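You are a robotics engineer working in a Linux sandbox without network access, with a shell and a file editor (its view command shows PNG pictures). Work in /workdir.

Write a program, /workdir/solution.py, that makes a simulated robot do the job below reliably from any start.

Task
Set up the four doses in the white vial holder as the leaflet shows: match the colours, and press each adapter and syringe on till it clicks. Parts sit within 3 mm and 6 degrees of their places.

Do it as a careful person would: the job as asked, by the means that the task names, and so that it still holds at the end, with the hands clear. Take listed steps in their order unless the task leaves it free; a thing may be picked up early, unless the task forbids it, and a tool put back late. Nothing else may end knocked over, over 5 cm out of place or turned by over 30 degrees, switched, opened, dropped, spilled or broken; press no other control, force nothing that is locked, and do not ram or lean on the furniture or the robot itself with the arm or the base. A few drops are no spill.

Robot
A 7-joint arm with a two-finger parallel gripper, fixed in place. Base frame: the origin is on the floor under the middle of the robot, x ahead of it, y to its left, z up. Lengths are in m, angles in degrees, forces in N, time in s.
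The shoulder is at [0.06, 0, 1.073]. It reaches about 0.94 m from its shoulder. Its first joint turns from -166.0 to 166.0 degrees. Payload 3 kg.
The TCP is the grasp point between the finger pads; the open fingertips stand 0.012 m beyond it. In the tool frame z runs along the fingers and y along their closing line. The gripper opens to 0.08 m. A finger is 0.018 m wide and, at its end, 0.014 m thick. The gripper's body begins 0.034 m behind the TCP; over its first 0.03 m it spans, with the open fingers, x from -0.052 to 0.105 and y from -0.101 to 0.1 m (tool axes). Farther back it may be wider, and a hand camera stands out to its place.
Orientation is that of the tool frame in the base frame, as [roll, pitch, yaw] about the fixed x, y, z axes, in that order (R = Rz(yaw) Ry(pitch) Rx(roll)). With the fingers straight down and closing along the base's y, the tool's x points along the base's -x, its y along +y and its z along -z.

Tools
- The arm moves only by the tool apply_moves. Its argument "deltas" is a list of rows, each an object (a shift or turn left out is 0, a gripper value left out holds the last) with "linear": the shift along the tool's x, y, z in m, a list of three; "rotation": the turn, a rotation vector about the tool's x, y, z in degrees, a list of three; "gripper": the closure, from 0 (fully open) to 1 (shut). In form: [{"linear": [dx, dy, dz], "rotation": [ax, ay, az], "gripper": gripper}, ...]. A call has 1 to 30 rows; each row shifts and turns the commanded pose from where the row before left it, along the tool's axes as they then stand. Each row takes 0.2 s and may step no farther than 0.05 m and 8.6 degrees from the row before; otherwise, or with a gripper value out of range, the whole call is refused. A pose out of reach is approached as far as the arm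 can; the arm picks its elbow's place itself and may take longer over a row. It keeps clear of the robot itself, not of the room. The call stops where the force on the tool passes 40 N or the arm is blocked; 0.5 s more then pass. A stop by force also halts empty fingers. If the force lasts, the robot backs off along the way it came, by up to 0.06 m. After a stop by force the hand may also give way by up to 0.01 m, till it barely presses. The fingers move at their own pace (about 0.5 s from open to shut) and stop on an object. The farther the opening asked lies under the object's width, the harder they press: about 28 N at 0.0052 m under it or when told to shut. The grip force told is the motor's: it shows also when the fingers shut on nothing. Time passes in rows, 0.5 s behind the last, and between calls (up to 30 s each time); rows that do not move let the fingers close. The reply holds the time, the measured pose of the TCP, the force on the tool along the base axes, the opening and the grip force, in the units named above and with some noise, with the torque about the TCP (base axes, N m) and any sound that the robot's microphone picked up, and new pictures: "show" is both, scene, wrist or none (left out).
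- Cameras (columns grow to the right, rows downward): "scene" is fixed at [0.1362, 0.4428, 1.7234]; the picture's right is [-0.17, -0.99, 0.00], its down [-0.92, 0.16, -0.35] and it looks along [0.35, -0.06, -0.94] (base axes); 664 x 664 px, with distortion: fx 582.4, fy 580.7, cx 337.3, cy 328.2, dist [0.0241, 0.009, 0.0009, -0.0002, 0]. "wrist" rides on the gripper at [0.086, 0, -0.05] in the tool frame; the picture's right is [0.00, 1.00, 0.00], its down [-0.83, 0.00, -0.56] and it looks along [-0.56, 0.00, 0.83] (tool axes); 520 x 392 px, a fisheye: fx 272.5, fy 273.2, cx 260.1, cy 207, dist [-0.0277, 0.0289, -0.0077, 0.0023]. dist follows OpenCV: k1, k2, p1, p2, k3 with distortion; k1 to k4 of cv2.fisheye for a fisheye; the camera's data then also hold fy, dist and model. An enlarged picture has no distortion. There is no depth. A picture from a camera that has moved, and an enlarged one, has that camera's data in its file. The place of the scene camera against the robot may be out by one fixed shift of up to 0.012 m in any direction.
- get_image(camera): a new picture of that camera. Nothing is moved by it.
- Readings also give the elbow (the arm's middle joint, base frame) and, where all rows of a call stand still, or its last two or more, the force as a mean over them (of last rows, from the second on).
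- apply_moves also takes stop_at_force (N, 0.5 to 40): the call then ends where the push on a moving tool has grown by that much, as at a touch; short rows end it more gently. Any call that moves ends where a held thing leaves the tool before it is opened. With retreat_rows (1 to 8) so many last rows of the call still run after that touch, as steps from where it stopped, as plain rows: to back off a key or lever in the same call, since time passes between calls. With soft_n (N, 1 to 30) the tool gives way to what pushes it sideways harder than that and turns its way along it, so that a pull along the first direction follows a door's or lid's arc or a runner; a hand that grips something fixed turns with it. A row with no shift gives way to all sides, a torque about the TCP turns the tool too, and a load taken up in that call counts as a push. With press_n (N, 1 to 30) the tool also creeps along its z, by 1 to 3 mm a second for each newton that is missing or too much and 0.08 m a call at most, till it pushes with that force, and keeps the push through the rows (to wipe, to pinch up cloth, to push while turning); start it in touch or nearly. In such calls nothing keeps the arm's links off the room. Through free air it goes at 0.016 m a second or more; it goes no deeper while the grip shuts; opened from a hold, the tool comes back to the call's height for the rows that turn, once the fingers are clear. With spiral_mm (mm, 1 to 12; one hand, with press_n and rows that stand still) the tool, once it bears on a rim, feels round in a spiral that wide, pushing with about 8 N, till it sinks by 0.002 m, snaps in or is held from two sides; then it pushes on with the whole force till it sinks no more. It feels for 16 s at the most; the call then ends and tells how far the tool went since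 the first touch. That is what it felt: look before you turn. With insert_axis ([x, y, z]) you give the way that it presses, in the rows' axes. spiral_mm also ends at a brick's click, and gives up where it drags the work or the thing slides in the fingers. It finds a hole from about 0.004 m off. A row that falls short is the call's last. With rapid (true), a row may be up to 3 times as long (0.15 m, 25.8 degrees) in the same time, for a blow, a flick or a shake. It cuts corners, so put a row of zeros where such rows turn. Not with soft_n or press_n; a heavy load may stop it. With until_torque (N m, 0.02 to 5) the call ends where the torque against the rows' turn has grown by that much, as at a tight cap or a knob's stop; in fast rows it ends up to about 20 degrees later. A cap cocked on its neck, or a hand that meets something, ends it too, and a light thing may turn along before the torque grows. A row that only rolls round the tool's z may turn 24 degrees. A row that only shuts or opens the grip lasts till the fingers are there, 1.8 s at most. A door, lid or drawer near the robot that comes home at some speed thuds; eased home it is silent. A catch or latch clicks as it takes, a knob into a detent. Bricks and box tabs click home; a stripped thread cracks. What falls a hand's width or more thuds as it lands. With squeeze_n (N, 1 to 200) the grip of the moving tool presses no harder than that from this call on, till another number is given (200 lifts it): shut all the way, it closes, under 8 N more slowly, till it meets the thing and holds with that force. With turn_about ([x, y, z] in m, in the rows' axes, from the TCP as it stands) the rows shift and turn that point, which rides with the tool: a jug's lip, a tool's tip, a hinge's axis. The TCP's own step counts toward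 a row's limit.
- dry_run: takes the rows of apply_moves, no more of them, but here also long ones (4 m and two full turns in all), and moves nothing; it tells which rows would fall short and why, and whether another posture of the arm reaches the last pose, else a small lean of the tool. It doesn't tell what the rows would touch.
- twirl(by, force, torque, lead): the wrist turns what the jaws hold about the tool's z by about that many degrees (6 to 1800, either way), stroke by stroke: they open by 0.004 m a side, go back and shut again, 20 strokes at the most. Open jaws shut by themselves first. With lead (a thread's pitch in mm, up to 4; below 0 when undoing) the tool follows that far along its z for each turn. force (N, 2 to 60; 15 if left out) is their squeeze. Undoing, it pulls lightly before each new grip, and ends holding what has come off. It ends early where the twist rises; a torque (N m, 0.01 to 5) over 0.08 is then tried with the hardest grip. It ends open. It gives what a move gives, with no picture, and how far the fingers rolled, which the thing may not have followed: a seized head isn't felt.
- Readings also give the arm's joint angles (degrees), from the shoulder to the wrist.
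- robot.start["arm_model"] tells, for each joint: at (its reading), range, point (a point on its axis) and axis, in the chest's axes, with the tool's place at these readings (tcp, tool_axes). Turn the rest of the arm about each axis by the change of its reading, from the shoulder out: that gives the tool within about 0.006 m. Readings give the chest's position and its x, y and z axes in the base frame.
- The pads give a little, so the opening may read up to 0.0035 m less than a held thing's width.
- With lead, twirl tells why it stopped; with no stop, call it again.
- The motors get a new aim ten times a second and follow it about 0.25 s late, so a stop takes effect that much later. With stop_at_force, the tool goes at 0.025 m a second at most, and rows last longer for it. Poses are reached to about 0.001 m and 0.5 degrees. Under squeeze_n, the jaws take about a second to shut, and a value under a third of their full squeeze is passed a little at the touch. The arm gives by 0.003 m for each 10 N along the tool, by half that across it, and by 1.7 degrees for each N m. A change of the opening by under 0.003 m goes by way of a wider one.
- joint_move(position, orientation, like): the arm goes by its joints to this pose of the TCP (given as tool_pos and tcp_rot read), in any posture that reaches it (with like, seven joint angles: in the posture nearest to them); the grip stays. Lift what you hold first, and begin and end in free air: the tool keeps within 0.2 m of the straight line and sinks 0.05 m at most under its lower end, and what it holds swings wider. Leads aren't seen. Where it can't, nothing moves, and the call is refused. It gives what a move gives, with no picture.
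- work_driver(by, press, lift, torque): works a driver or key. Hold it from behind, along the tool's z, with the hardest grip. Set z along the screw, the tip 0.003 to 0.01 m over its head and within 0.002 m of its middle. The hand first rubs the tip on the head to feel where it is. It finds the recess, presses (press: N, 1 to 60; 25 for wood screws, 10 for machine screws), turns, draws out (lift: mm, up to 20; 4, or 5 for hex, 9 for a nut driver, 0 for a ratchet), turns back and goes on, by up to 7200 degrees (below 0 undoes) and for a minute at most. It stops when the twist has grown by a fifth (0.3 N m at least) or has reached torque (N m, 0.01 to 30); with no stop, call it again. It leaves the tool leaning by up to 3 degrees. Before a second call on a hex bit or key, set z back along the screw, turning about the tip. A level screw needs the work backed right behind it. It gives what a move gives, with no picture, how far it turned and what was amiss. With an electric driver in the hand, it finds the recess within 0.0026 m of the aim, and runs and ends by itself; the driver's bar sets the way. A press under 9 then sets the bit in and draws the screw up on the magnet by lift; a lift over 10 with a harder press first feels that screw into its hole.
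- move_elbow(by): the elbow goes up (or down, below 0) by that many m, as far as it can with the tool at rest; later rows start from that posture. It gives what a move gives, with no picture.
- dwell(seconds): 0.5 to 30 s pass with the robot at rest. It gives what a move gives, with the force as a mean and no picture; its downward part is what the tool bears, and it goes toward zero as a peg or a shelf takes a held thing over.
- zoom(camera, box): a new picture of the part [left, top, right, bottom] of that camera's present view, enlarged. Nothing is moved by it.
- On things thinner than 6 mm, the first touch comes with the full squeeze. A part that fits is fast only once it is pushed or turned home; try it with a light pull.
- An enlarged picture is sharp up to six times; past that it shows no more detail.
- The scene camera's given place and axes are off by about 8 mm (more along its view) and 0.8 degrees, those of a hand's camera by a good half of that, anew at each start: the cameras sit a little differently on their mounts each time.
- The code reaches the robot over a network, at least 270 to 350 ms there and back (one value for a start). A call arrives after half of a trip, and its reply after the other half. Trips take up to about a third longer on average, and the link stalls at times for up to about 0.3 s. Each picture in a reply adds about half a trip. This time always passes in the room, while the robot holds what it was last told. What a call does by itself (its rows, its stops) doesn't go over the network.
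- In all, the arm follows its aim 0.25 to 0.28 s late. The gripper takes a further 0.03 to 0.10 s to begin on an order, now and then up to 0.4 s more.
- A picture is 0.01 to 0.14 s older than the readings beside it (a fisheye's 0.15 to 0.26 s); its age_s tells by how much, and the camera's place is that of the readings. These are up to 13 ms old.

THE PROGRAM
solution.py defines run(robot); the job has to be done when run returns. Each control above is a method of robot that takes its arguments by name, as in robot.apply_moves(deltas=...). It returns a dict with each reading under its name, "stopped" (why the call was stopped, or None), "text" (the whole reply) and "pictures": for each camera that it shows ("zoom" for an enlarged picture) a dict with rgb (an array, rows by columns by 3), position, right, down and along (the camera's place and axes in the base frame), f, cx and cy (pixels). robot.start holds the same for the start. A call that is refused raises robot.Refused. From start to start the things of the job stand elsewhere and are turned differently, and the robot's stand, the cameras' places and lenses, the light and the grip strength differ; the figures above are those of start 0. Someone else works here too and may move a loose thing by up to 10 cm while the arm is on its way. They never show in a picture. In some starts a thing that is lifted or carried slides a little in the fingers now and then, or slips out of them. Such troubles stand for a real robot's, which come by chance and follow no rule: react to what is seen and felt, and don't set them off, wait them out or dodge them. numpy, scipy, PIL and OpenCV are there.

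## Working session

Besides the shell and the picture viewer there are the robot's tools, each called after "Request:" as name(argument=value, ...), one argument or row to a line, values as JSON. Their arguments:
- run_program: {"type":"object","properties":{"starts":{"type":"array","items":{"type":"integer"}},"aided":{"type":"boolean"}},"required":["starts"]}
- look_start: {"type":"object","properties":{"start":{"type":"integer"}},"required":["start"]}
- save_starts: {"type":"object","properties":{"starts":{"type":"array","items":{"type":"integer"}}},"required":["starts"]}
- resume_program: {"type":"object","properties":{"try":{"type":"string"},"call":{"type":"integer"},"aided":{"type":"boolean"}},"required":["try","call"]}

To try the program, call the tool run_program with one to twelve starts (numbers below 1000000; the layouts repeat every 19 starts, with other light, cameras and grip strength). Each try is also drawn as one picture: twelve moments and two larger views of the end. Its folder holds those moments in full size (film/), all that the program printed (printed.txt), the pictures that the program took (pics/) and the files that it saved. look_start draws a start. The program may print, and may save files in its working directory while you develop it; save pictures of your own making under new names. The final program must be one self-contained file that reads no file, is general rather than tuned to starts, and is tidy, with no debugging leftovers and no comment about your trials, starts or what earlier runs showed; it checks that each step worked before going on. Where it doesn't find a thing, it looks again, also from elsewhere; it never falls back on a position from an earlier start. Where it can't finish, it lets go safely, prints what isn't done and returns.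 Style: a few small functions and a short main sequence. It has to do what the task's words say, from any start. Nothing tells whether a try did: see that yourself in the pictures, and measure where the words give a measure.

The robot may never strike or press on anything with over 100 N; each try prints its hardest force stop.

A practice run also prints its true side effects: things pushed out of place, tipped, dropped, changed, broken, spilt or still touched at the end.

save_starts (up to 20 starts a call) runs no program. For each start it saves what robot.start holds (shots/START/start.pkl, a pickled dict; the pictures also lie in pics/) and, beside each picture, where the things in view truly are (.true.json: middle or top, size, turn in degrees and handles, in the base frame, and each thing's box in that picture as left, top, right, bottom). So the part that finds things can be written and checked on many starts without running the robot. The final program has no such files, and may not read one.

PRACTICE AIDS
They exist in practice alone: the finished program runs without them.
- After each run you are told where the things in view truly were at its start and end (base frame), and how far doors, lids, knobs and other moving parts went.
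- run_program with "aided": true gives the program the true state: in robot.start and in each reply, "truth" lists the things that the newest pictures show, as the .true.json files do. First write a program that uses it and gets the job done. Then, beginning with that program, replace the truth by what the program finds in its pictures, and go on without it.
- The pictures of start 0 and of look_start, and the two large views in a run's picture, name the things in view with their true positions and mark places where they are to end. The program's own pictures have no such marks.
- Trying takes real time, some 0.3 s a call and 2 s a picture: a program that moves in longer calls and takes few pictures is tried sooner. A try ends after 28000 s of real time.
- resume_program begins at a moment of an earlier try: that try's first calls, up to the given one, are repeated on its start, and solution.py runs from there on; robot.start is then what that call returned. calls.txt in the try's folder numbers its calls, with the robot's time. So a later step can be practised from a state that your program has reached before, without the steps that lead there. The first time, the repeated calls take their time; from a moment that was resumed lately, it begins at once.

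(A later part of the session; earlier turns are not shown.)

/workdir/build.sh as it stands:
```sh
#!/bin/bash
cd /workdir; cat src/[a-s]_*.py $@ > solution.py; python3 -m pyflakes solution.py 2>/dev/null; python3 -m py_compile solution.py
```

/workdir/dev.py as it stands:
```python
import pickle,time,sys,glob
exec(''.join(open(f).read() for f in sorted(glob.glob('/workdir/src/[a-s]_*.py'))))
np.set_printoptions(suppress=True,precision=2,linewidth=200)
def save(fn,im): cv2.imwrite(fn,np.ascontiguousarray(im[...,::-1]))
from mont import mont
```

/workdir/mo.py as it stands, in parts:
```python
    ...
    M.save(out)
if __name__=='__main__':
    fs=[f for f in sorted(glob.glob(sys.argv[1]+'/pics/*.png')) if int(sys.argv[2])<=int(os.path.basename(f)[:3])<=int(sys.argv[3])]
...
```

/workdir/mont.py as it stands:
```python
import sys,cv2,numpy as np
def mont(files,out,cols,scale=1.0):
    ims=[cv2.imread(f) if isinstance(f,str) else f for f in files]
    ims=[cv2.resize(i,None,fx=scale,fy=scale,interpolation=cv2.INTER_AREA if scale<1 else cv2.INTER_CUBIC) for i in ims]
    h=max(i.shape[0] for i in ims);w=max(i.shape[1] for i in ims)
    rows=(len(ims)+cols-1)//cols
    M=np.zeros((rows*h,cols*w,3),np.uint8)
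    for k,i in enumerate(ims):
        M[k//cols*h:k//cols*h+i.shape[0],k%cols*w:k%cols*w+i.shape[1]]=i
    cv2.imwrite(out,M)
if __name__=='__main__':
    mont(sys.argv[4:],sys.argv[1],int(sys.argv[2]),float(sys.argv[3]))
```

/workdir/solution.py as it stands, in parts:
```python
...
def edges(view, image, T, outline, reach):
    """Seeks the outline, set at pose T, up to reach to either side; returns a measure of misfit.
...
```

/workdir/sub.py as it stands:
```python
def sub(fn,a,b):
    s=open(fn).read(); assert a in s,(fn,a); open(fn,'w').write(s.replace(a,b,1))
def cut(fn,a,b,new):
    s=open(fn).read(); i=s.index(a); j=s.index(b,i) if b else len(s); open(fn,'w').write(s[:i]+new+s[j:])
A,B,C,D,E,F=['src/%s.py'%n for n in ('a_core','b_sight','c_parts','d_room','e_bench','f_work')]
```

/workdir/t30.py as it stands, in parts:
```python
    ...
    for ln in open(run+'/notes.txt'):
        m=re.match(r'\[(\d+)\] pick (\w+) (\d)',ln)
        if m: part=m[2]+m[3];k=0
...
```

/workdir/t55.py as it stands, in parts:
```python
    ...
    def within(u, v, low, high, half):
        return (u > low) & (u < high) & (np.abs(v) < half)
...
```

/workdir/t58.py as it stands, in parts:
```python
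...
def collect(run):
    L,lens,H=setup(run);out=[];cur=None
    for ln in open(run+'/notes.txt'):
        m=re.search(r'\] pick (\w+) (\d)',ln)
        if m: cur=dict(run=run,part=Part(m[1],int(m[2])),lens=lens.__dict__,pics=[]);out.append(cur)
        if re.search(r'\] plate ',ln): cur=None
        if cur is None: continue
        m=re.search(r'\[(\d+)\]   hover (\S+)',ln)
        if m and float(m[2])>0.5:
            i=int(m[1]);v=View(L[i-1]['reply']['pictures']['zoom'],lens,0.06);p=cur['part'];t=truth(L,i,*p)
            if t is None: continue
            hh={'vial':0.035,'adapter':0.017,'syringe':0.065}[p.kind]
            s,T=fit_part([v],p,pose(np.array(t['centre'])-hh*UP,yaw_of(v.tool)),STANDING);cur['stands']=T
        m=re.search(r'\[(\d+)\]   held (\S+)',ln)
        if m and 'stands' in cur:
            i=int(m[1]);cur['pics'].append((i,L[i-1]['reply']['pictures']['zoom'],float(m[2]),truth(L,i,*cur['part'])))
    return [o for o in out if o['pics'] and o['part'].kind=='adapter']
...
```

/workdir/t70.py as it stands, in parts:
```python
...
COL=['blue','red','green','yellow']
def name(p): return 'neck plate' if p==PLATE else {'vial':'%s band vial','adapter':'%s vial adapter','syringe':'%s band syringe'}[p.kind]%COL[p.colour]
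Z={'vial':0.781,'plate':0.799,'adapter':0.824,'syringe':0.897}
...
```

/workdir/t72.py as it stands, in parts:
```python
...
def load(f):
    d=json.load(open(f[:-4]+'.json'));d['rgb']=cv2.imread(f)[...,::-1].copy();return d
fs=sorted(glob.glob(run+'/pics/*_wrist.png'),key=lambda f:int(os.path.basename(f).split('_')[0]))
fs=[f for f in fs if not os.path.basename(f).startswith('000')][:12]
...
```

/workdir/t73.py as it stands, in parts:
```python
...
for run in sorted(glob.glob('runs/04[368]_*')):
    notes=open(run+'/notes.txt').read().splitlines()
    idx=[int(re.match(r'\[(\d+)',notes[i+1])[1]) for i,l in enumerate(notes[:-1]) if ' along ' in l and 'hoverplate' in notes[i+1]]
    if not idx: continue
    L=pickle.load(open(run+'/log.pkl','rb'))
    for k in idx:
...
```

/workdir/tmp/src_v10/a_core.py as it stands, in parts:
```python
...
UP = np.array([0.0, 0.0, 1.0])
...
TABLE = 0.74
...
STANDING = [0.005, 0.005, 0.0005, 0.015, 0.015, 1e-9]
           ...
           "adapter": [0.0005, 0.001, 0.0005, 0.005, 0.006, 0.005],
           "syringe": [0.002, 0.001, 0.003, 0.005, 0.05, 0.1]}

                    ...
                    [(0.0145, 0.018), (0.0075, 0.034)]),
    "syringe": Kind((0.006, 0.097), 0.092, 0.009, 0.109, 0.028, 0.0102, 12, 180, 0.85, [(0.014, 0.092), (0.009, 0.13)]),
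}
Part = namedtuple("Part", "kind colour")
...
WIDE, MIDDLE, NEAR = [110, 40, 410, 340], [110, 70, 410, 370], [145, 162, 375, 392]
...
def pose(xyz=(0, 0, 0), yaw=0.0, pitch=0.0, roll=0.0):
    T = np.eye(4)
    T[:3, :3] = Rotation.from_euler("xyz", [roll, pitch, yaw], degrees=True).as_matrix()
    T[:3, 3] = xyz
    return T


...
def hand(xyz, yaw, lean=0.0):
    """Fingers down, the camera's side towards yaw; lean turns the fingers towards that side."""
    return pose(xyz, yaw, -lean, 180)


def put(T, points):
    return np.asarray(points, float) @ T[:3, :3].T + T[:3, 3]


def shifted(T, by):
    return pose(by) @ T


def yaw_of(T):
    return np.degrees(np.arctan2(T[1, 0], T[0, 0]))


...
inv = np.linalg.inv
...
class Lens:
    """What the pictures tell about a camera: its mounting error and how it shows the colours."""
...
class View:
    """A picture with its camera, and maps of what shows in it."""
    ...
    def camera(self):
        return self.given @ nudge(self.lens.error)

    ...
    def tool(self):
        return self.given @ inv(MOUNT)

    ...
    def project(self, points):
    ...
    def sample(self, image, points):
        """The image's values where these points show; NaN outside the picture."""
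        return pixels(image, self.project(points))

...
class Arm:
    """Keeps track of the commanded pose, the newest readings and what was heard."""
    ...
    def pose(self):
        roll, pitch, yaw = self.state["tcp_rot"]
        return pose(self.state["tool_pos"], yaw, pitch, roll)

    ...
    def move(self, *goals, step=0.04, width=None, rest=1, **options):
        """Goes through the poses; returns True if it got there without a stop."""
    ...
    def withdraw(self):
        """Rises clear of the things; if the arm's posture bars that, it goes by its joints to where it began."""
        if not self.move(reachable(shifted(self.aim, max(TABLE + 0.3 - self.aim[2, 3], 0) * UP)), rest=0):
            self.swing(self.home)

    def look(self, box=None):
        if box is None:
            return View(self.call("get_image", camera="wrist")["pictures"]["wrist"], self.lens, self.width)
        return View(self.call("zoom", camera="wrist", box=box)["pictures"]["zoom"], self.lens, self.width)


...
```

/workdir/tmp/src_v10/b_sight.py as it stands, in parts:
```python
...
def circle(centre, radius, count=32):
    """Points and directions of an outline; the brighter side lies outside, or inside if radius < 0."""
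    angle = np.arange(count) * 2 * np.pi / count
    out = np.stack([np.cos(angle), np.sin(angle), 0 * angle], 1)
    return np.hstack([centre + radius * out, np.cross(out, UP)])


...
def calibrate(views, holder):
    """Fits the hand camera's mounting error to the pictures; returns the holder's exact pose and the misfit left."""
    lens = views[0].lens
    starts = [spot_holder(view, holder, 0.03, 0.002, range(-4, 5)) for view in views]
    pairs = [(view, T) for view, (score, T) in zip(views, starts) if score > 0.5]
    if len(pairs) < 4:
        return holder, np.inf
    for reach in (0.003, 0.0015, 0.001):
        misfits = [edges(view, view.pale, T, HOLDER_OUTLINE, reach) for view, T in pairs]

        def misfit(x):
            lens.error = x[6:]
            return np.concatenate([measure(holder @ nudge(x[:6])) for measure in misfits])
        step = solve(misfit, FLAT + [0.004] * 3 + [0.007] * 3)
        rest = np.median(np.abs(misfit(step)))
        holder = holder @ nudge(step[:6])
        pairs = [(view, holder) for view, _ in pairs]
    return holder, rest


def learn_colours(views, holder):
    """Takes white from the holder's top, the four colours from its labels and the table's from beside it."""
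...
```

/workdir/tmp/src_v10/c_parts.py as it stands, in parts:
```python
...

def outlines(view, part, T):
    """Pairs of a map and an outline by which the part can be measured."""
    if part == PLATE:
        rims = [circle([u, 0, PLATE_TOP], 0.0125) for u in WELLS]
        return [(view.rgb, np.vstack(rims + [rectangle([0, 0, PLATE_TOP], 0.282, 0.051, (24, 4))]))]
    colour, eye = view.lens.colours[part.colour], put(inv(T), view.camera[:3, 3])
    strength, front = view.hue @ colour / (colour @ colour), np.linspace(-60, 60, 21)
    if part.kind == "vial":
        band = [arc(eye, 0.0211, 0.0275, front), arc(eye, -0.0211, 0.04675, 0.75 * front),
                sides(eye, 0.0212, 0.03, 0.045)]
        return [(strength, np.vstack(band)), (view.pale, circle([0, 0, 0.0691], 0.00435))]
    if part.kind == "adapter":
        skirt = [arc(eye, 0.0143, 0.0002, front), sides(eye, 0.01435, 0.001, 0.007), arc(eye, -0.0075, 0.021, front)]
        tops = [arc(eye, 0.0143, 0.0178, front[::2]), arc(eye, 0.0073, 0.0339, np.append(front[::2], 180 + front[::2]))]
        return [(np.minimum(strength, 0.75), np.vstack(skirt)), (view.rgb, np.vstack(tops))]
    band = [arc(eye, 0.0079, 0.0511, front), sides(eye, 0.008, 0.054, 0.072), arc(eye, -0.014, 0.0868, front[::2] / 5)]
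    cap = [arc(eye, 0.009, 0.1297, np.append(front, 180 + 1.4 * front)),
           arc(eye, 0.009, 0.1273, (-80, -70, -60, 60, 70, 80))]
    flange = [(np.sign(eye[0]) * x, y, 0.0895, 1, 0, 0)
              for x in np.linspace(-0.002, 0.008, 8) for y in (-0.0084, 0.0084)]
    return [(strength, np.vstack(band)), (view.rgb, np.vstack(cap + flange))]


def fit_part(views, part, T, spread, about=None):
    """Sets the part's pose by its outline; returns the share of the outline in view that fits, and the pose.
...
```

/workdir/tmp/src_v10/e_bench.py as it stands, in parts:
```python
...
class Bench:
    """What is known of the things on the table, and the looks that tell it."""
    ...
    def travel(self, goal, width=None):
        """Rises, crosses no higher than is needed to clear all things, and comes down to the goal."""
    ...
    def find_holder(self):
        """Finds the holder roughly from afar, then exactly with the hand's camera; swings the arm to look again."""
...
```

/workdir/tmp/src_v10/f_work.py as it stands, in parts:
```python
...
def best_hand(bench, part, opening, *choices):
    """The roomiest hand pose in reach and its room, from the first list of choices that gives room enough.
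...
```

View /workdir/tmp/m.png

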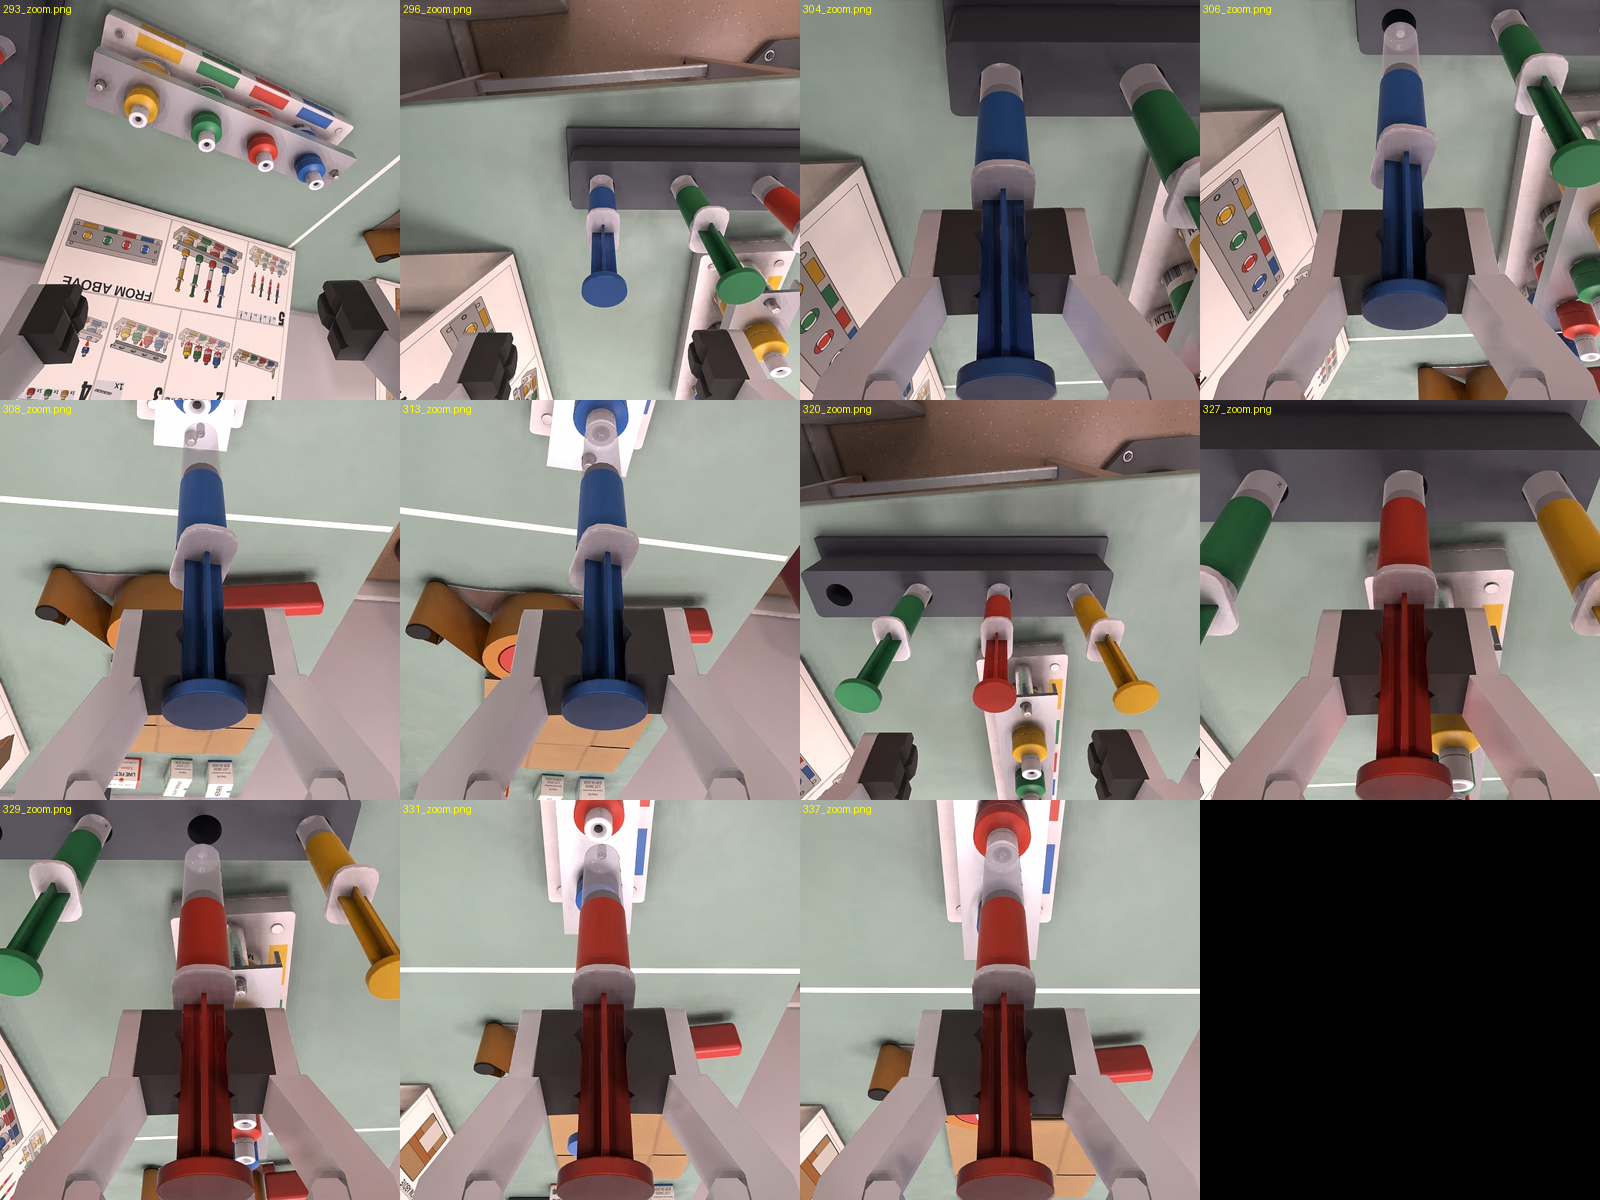

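```bash
cd /workdir; cat > t74.py <<'E'
"""collect in-hand syringe pictures with true yaw"""
from dev import *
import re,os
COL=['blue','red','green','yellow']
out=[]
for run in sorted(glob.glob('runs/0[34]*_*')):
    if not os.path.exists(run+'/log.pkl') or int(run[5:8])<30: continue
    notes=open(run+'/notes.txt').read()
    m=re.search(r'holder \[(.*?)\] (\S+) \S+ \[(.*?)\]',notes)
    if not m: continue
    L=pickle.load(open(run+'/log.pkl','rb'))
    if not any('truth' in l['reply'] for l in L): continue
    cur=None;items=[]
    for ln in notes.splitlines():
        k=re.match(r'\[(\d+)\] pick (\w+) (\d)',ln)
        if k: cur=int(k[3]) if k[2]=='syringe' else None
        k=re.match(r'\[(\d+)\]   held',ln)
        if k and cur is not None:
            r=L[int(k[1])-1]['reply']
            t=[t for t in r.get('truth',[]) if t['name']=='%s band syringe'%COL[cur]]
            if t and 'zoom' in r['pictures']: items.append((int(k[1]),cur,t[0],r['pictures']['zoom'],ln))
    if not items: continue
    H=pose(np.array(m[1].split(),float)/1000,float(m[2]));lens=Lens();lens.error=np.array(m[3].split(),float)/1000
    views=[View(l['reply']['pictures']['wrist'],lens,0.08) for l in L if l['control']=='get_image'][7:12]
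    learn_colours(views,H)
    for call,c,t,pic,ln in items:
        v=View(pic,lens,0.01)
        yaw=(yaw_of(inv(v.tool)@pose(yaw=t['turn'] if 'turn' in t else t['yaw']))+90)%180-90
        z=put(inv(v.tool),t['centre'])[2]
        out.append(dict(run=os.path.basename(run),call=call,colour=c,truth=t,pic=pic,lens=lens.__dict__,yaw=yaw,z=z))
import random
random.seed(0)
slid=[o for o in out if abs(o['yaw'])>3.5 or o['z']>0.049]
rest=random.sample([o for o in out if not(abs(o['yaw'])>3.5 or o['z']>0.049)],120)
pickle.dump(slid+rest,open('tmp/syr.pkl','wb'))
print(len(out),len(slid))
print(' '.join('%s:%d/%.0f/%.0f'%(o['run'].replace('_start','_'),o['call'],o['yaw'],o['z']*1000) for o in slid))
print(out[0]['truth'])
E
OMP_NUM_THREADS=1 timeout 560 python t74.py
```

```text
1488 68
036_87:274/4/50 036_87:276/4/50 036_87:281/5/50 036_89:299/-12/56 036_89:301/-13/56 036_89:306/-14/56 036_92:338/-1/54 036_92:340/-1/54 036_92:345/-1/54 039_1012:299/5/56 039_1012:301/5/56 039_1012:306/5/55 039_1041:279/12/57 039_1041:281/13/56 039_1041:286/13/57 039_1041:500/-7/44 039_1041:502/-7/45 039_1041:504/-7/45 039_1041:509/-7/44 039_1041:511/-7/44 039_1041:516/-7/45 039_1041:518/-7/45 039_1041:523/-7/45 039_1041:525/-7/44 039_1041:530/-7/45 039_1041:532/-7/45 039_1041:537/-7/44 039_1041:539/-7/45 039_1041:544/-8/44 039_1041:546/-8/44 039_1041:551/-8/44 039_1041:553/-8/44 039_1041:558/-8/44 039_1041:560/-8/45 039_1041:565/-8/45 039_1041:568/-8/44 039_1041:573/-9/44 039_1041:704/-4/43 039_1041:706/-5/43 039_1041:708/-5/44 039_1041:713/-5/43 039_1041:715/-5/43 039_1041:720/-6/43 039_1041:722/-6/43 039_1041:727/-6/43 039_1041:729/-6/43 039_1041:734/-6/44 039_1041:736/-6/43 039_1041:741/-5/44 039_1041:743/-5/44 039_1041:748/-5/43 039_1041:750/-5/43 039_1041:755/-6/43 039_1041:757/-6/43 039_1041:762/-6/43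 039_1041:764/-6/44 039_1041:769/-7/44 039_1041:772/-7/44 039_1041:777/-7/44 043_1024:342/10/57 043_1024:344/10/57 043_1024:349/10/57 046_1030:270/12/57 046_1030:272/13/57 046_1030:277/14/57 046_1030:297/11/57 046_1030:299/11/57 046_1030:304/11/57
{'name': 'blue band syringe', 'centre': [0.575, 0.341, 0.811], 'size': [0.028, 0.018, 0.13], 'yaw': -53.0, 'tilt': 0, 'foot_top_z': [0.746, 0.876]}
```

```bash
cd /workdir; cat > t75.py <<'E'
from dev import *
S=pickle.load(open('tmp/syr.pkl','rb'))
def view(o):
    lens=Lens();lens.__dict__.update(o['lens']);return View(o['pic'],lens,0.01)
def true_pose(o,v):
    t=o['truth'];T=pose(t['centre'],t['yaw'])@pose((0,0,-0.065))
    if inv(v.tool)[0,:3]@T[:3,0]<0: T=T@pose(yaw=180)
    return T
if __name__=='__main__':
    ims=[]
    for o in [S[i] for i in (3,12,59,62,65,70,80,90)]:
        v=view(o);T=true_pose(o,v)
        s,F=fit_part([v],Part('syringe',o['colour']),T,[0.002,0.001,0.003,0.005,0.05,1e-9],v.tool)
        im=cv2.resize(o['pic']['rgb'],None,fx=3,fy=3,interpolation=cv2.INTER_CUBIC)
        for _,ol in outlines(v,Part('syringe',o['colour']),F):
            for p in v.project(put(F,ol[:,:3])): cv2.circle(im,tuple(int(round(x)) for x in (p+0.5)*3-0.5),2,(255,255,0),-1)
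        c=((v.project(put(F,[(0,0,0.09)]))[0])*3).astype(int)
        im=im[c[1]-230:c[1]+270,c[0]-200:c[0]+200].copy();cv2.putText(im,'%.0f'%o['yaw'],(5,25),0,0.8,(255,0,255),2);ims.append(im)
    save('tmp/m.png',np.vstack([np.hstack(ims[:4]),np.hstack(ims[4:])]))
E
OMP_NUM_THREADS=1 python t75.py
```

```text
(no output)
```

View /workdir/tmp/m.png

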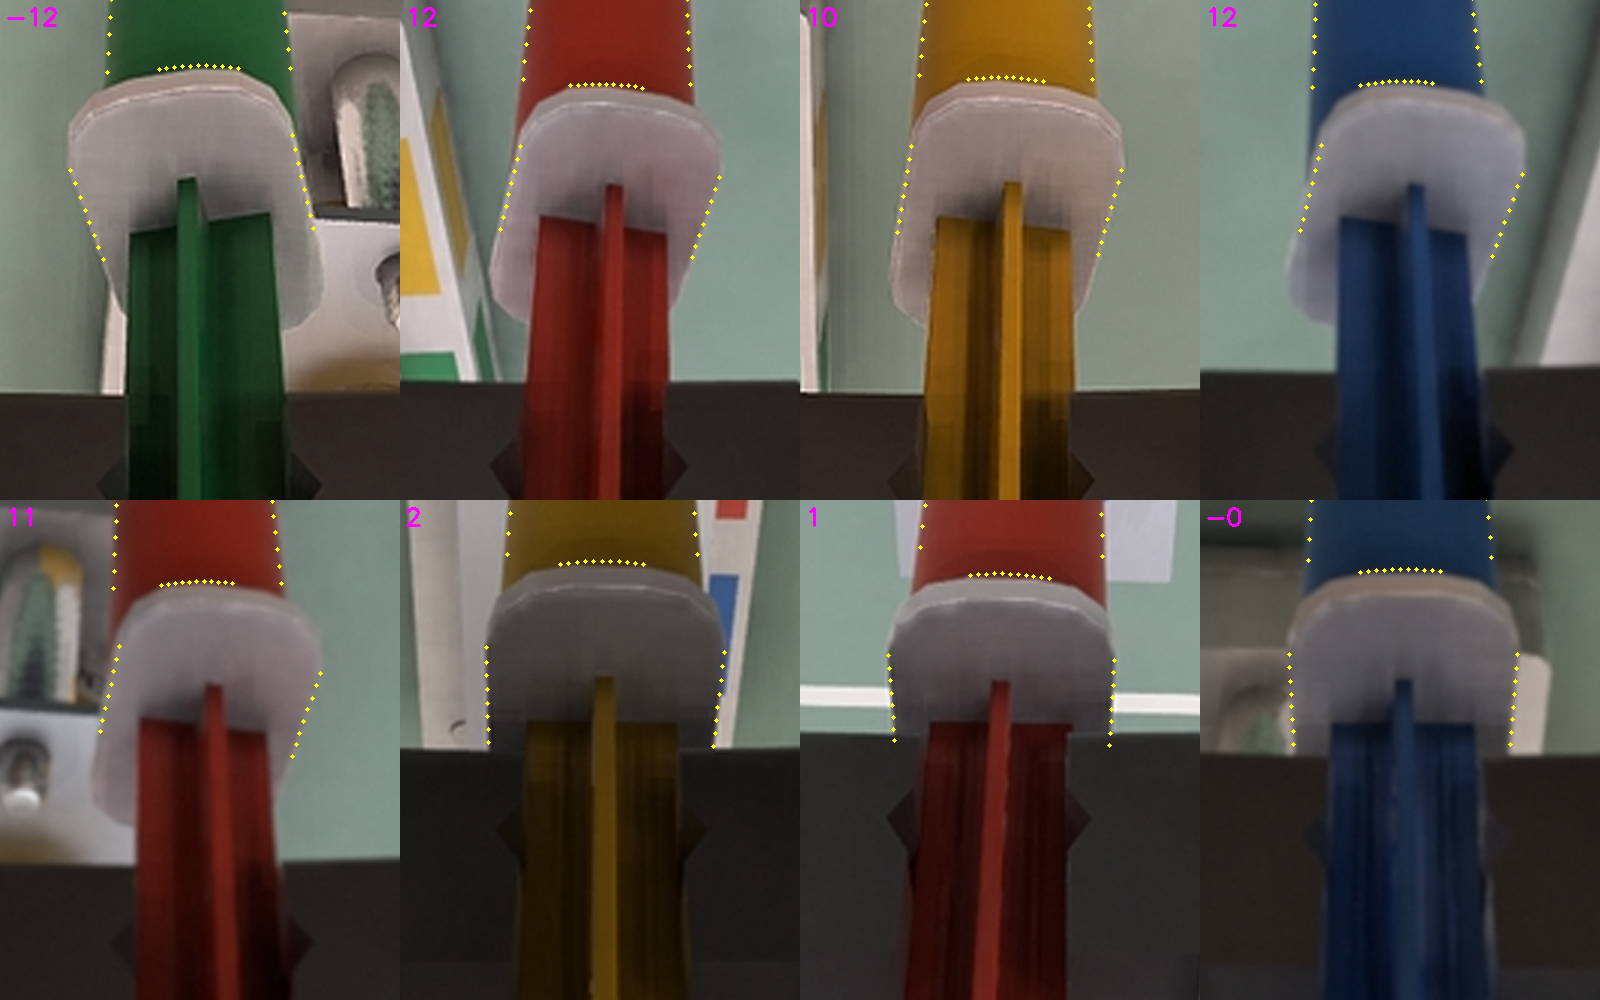

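```bash
cd /workdir; cat > t76.py <<'E'
from t75 import *
import dev,json,os
S=[o for o in S if not (o['run']=='039_start1041' and o['call']>400)]
# the case of 2022
run='runs/049_start2022'
def load(f):
    d=json.load(open(f[:-4]+'.json'));d['rgb']=cv2.imread(f)[...,::-1].copy();return d
fs=sorted(glob.glob(run+'/pics/*_wrist.png'),key=lambda f:int(os.path.basename(f).split('_')[0]))
fs=[f for f in fs if not os.path.basename(f).startswith('000')][:12]
lens=Lens();views=[View(load(f),lens,0.08) for f in fs];H,mis=calibrate(views[7:],pose((0.457,0.06,TABLE),-90));learn_colours(views[7:],H)
v=View(load(run+'/pics/313_zoom.png'),lens,0.01);heldT=inv(v.tool)@pose((0.457,0.152,0.897),-96)
for n in (306,308,313):
    v=View(load(run+'/pics/%d_zoom.png'%n),lens,0.01);T=v.tool@heldT
    S.insert(0,dict(run='2022',call=n,colour=0,truth=dict(centre=T[:3,3],yaw=yaw_of(T)),pic=v.data,lens=lens.__dict__,yaw=(yaw_of(heldT)+90)%180-90,z=heldT[2,3]))
base=dev.outlines
def with_ribs(R=0.0051,t=0.0007,z=0.0917,foot=True,near=True):
    def f(view,part,T):
        o=base(view,part,T);s=np.sign(put(inv(T),view.camera[:3,3])[0]);e=[]
        if foot: e+=[(s*t,y*k,z,0,-s*SG,0) for y in np.linspace(0.0025,0.0045,4) for k in (-1,1)]
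        if near: e+=[(s*R,k*t,h,0,0,-k*s*SG) for h in np.linspace(z+0.0008,z+0.003,4) for k in (-1,1)]
        return o+[(o[0][0],np.array(e))]
    return f
def test(name,prior,fn):
    dev.outlines=fn;E=[]
    for o in S:
        v=view(o);T=true_pose(o,v);h=inv(v.tool)@T
        T0=pose(T[:3,3],yaw_of(v.tool));part=Part('syringe',o['colour']);e=[]
        for k in range(2):
            s,T0=fit_part([v],part,T0,[0.002,0.001,0.003,0.005,0.05,prior],v.tool);e.append((yaw_of(inv(T)@T0)+90)%180-90)
        E.append(e+[s,o['yaw']])
    E=np.array(E);big=abs(E[:,3])>3.5;sg=np.sign(E[big,3])
    print(name,'twisted: 1st',(E[big,0]*sg).mean().round(1),'2nd',(E[big,1]*sg).mean().round(1),'max',abs(E[big,1]).max().round(1),'2022',E[:3,1].round(1),'| plain sd',E[~big,1].std().round(2),'max',abs(E[~big,1]).max().round(1),'share',np.percentile(E[:,2],[2,50]).round(2),flush=True)
if __name__=='__main__':
    print([round(o['yaw']) for o in S[:3]],len(S))
    test('now',0.1,base);test('loose',0.3,base)
    for SG in (1,-1): test('ribs %d'%SG,0.3,with_ribs())
E
OMP_NUM_THREADS=1 timeout 570 python t76.py
```

```text
[17, 17, 17] 143
now twisted: 1st 4.2 2nd 2.8 max 11.6 2022 [3.8 5.3 6.4] | plain sd 0.6 max 2.5 share [0.9  0.97]
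loose twisted: 1st 2.5 2nd 2.3 max 11.9 2022 [1.4 5.  5.7] | plain sd 0.61 max 2.5 share [0.9  0.97]
ribs 1 twisted: 1st 2.8 2nd 2.1 max 11.0 2022 [11.   4.9  4.9] | plain sd 0.63 max 2.5 share [0.83 0.91]
ribs -1 twisted: 1st 0.4 2nd 0.2 max 4.5 2022 [0.1 3.1 4.5] | plain sd 0.92 max 3.5 share [0.84 0.9 ]
```

```bash
cd /workdir; cmp solution.py tmp/final_v3.py && echo "solution.py is the tidy v3"; cat > t77.py <<'E'
import t76
from t76 import *
t76.SG=-1
# residuals of each rib cue at the true yaw
res={}
for o in S:
    v=view(o);T=true_pose(o,v);part=Part('syringe',o['colour']);dev.outlines=base
    s,F=fit_part([v],part,T,[0.002,0.001,0.003,0.005,0.05,1e-9],v.tool)
    st=base(v,part,F)[0][0];s=np.sign(put(inv(F),v.camera[:3,3])[0])
    cues={}
    for k in (-1,1):
        cues['foot',k]=[(s*0.0007,s*y*k,0.0917,0,s,0) for y in np.linspace(0.0025,0.0045,4)]
        cues['near',k]=[(s*0.0051,s*k*0.0007,h,0,0,k) for h in np.linspace(0.0925,0.0947,4)]
    cues['tip',0]=[(s*0.0051,y,0.0917,0,s,0) for y in (-0.0002,0,0.0002)]
    for n,c in cues.items():
        r=edges(v,st,F,np.array(c),0.001)(F)
        res.setdefault(n,[]).append((np.mean(r)*1000 if len(r) else np.nan,o['yaw'],o['colour']))
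for n,r in res.items():
    r=np.array(r);big=abs(r[:,1])>3.5
    print(n,'plain',np.nanmedian(r[~big,0]).round(2),np.nanstd(r[~big,0]).round(2),'nan',np.isnan(r[:,0]).sum(),'by colour',[np.nanmedian(r[~big&(r[:,2]==c),0]).round(2) for c in range(4)],'twist+',np.nanmedian(r[r[:,1]>3.5,0]).round(2),'twist-',np.nanmedian(r[r[:,1]<-3.5,0]).round(2))
E
OMP_NUM_THREADS=1 timeout 500 python t77.py | sed 's/np.float64//g'
```

```text
solution.py is the tidy v3
('foot', -1) plain -0.56 0.37 nan 129 by colour [(-0.34), (-0.68), (-0.64), (nan)] twist+ 1.2 twist- nan
('near', -1) plain 0.18 0.25 nan 0 by colour [(0.19), (0.15), (0.13), (0.31)] twist+ 0.3 twist- -0.06
('foot', 1) plain -0.51 0.32 nan 130 by colour [(-0.53), (-0.49), (-0.99), (-0.06)] twist+ 1.18 twist- nan
('near', 1) plain 0.34 0.22 nan 0 by colour [(0.31), (0.35), (0.34), (0.4)] twist+ -0.05 twist- 0.34
('tip', 0) plain -0.99 0.23 nan 107 by colour [(-1.01), (-0.95), (-0.86), (-1.06)] twist+ -1.1 twist- nan/workdir/t77.py:20: RuntimeWarning: All-NaN slice encountered
  print(n,'plain',np.nanmedian(r[~big,0]).round(2),np.nanstd(r[~big,0]).round(2),'nan',np.isnan(r[:,0]).sum(),'by colour',[np.nanmedian(r[~big&(r[:,2]==c),0]).round(2) for c in range(4)],'twist+',np.nanmedian(r[r[:,1]>3.5,0]).round(2),'twist-',np.nanmedian(r[r[:,1]<-3.5,0]).round(2))
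```

```bash
cd /workdir; sed -i 's/0.0917,0,s,0)/0.0917,0,-s,0)/g' t77.py; OMP_NUM_THREADS=1 timeout 500 python t77.py 2>/dev/null | sed 's/np.float64//g'
```

```text
('foot', -1) plain -0.09 0.32 nan 0 by colour [(-0.2), (-0.05), (-0.06), (-0.07)] twist+ 0.09 twist- -0.3
('near', -1) plain 0.18 0.25 nan 0 by colour [(0.19), (0.15), (0.13), (0.31)] twist+ 0.3 twist- -0.06
('foot', 1) plain -0.18 0.23 nan 0 by colour [(-0.23), (-0.19), (-0.16), (-0.17)] twist+ -0.08 twist- -0.09
('near', 1) plain 0.34 0.22 nan 0 by colour [(0.31), (0.35), (0.34), (0.4)] twist+ -0.05 twist- 0.34
('tip', 0) plain -0.67 0.28 nan 48 by colour [(-0.72), (-0.75), (-0.56), (-0.65)] twist+ -0.15 twist- -0.52
```

```bash
cd /workdir; cat > t78.py <<'E'
import t76
from t76 import *
def ribs(R,t,z=0.0919,foot=True,nn=4):
    def f(view,part,T):
        o=base(view,part,T);s=np.sign(put(inv(T),view.camera[:3,3])[0]);e=[]
        if foot: e+=[(s*t,y*k,z,0,-s,0) for y in np.linspace(0.0025,0.004,4) for k in (-1,1)]
        e+=[(s*R,k*t,h,0,0,k*s) for h in np.linspace(z+0.0006,z+0.0026,nn) for k in (-1,1)]
        return o+[(o[0][0],np.array(e))]
    return f
if __name__=='__main__':
  for R,t,foot,prior in eval(sys.argv[1]):
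    test('R%s t%s foot%s p%s'%(R,t,foot,prior),prior,ribs(R/1000,t/1000,foot=foot))
E
(OMP_NUM_THREADS=1 timeout 560 python t78.py "[(5.1,0.9,1,0.3),(4.5,0.9,1,0.3),(4.5,0.9,0,0.3),(4.5,0.9,1,0.15)]" > tmp/o1.txt 2>&1 &
OMP_NUM_THREADS=1 timeout 560 python t78.py "[(4.8,0.8,1,0.3),(4.2,0.9,1,0.3),(4.8,1.0,1,0.3),(4.8,0.9,0,0.3)]" > tmp/o2.txt 2>&1; wait); cat tmp/o1.txt tmp/o2.txt
```

```text
R5.1 t0.9 foot1 p0.3 twisted: 1st -0.1 2nd -0.2 max 2.9 2022 [-0.9  2.3  2.9] | plain sd 0.89 max 3.4 share [0.9  0.95]
R4.5 t0.9 foot1 p0.3 twisted: 1st -0.4 2nd -0.8 max 4.4 2022 [-4.4  0.3  0.7] | plain sd 0.99 max 4.0 share [0.9  0.95]
R4.5 t0.9 foot0 p0.3 twisted: 1st 0.7 2nd -0.2 max 4.3 2022 [-0.1  3.   4. ] | plain sd 0.97 max 3.9 share [0.89 0.97]
R4.5 t0.9 foot1 p0.15 twisted: 1st -0.0 2nd -0.8 max 4.2 2022 [-4.2  0.7  0.9] | plain sd 0.99 max 4.0 share [0.9  0.95]
R4.8 t0.8 foot1 p0.3 twisted: 1st -0.5 2nd -0.6 max 3.1 2022 [-1.5  1.7  2.9] | plain sd 1.06 max 3.6 share [0.89 0.95]
R4.2 t0.9 foot1 p0.3 twisted: 1st -0.4 2nd -0.9 max 5.7 2022 [-5.7  2.  -0.1] | plain sd 1.03 max 4.4 share [0.89 0.95]
R4.8 t1.0 foot1 p0.3 twisted: 1st 0.1 2nd -0.1 max 2.8 2022 [-0.3  2.5  0.9] | plain sd 0.79 max 4.1 share [0.88 0.95]
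R4.8 t0.9 foot0 p0.3 twisted: 1st 0.4 2nd -0.0 max 4.3 2022 [0.  2.7 4.3] | plain sd 0.97 max 3.8 share [0.9  0.97]
```

```bash
cd /workdir; cat > t79.py <<'E'
import t76
from t76 import *
def ribs(R,t,nf,nn,corner,z=0.0919):
    def f(view,part,T):
        o=base(view,part,T);s=np.sign(put(inv(T),view.camera[:3,3])[0]);e=[]
        e+=[(s*t,y*k,z,0,-s,0) for y in np.linspace(0.0026,0.0042,nf) for k in (-1,1)]
        e+=[(s*R,k*t,h,0,0,k*s) for h in np.linspace(z+0.0008,z+0.0022,nn) for k in (-1,1)]
        o=o+[(o[0][0],np.array(e))]
        if corner:
            r=corner/1000;c=[]
            for k in (-1,1):
                for a in np.radians([15,25,35]):
                    c.append((s*(0.014-r+r*np.sin(a)),k*(0.0084-r+r*np.cos(a)),0.0885,s*np.cos(a),-k*np.sin(a),0))
            o.append((view.rgb,np.array(c)))
        return o
    return f
if __name__=='__main__':
  for R,t,nf,nn,corner,prior in eval(sys.argv[1]):
    test('R%s t%s nf%s nn%s c%s p%s'%(R,t,nf,nn,corner,prior),prior,ribs(R/1000,t/1000,nf,nn,corner))
E
(OMP_NUM_THREADS=1 timeout 570 python t79.py "[(5.1,1.0,4,0,0,0.3),(5.1,1.0,4,2,0,0.3),(5.1,1.0,4,1,0,0.3),(5.1,1.0,4,4,0,0.3),(5.1,1.0,4,2,0,0.15)]" > tmp/o1.txt 2>&1 &
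OMP_NUM_THREADS=1 timeout 570 python t79.py "[(5.1,1.0,6,2,0,0.3),(5.1,1.0,4,2,6,0.3),(5.1,1.0,4,0,6,0.3),(5.4,1.0,4,3,0,0.3),(5.1,1.0,4,3,0,0.1)]" > tmp/o2.txt 2>&1; wait); cat tmp/o1.txt tmp/o2.txt
```

```text
R5.1 t1.0 nf4 nn0 c0 p0.3 twisted: 1st 1.1 2nd 0.9 max 5.0 2022 [0.4 4.4 5. ] | plain sd 0.56 max 2.2 share [0.89 0.95]
R5.1 t1.0 nf4 nn2 c0 p0.3 twisted: 1st 0.7 2nd 0.5 max 4.4 2022 [0.1 3.5 4.4] | plain sd 0.69 max 4.2 share [0.89 0.94]
R5.1 t1.0 nf4 nn1 c0 p0.3 twisted: 1st 1.1 2nd 0.9 max 5.0 2022 [0.4 4.  5. ] | plain sd 0.68 max 4.1 share [0.89 0.95]
R5.1 t1.0 nf4 nn4 c0 p0.3 twisted: 1st 0.5 2nd 0.2 max 2.9 2022 [-0.4  2.9  2.6] | plain sd 0.74 max 2.9 share [0.89 0.95]
R5.1 t1.0 nf6 nn2 c0 p0.3 twisted: 1st 0.3 2nd 0.1 max 2.9 2022 [-1.   2.9  1.2] | plain sd 0.64 max 2.4 share [0.88 0.94]
R5.1 t1.0 nf4 nn2 c6 p0.3 twisted: 1st 0.8 2nd 0.8 max 6.1 2022 [0.3 4.  6.1] | plain sd 0.83 max 5.6 share [0.88 0.94]
R5.1 t1.0 nf4 nn0 c6 p0.3 twisted: 1st 1.4 2nd 1.1 max 5.8 2022 [0.5 4.8 5.8] | plain sd 0.85 max 5.8 share [0.88 0.94]
R5.4 t1.0 nf4 nn3 c0 p0.3 twisted: 1st 0.8 2nd 0.5 max 4.2 2022 [-0.3  3.4  4.2] | plain sd 0.7 max 3.8 share [0.89 0.95]
```

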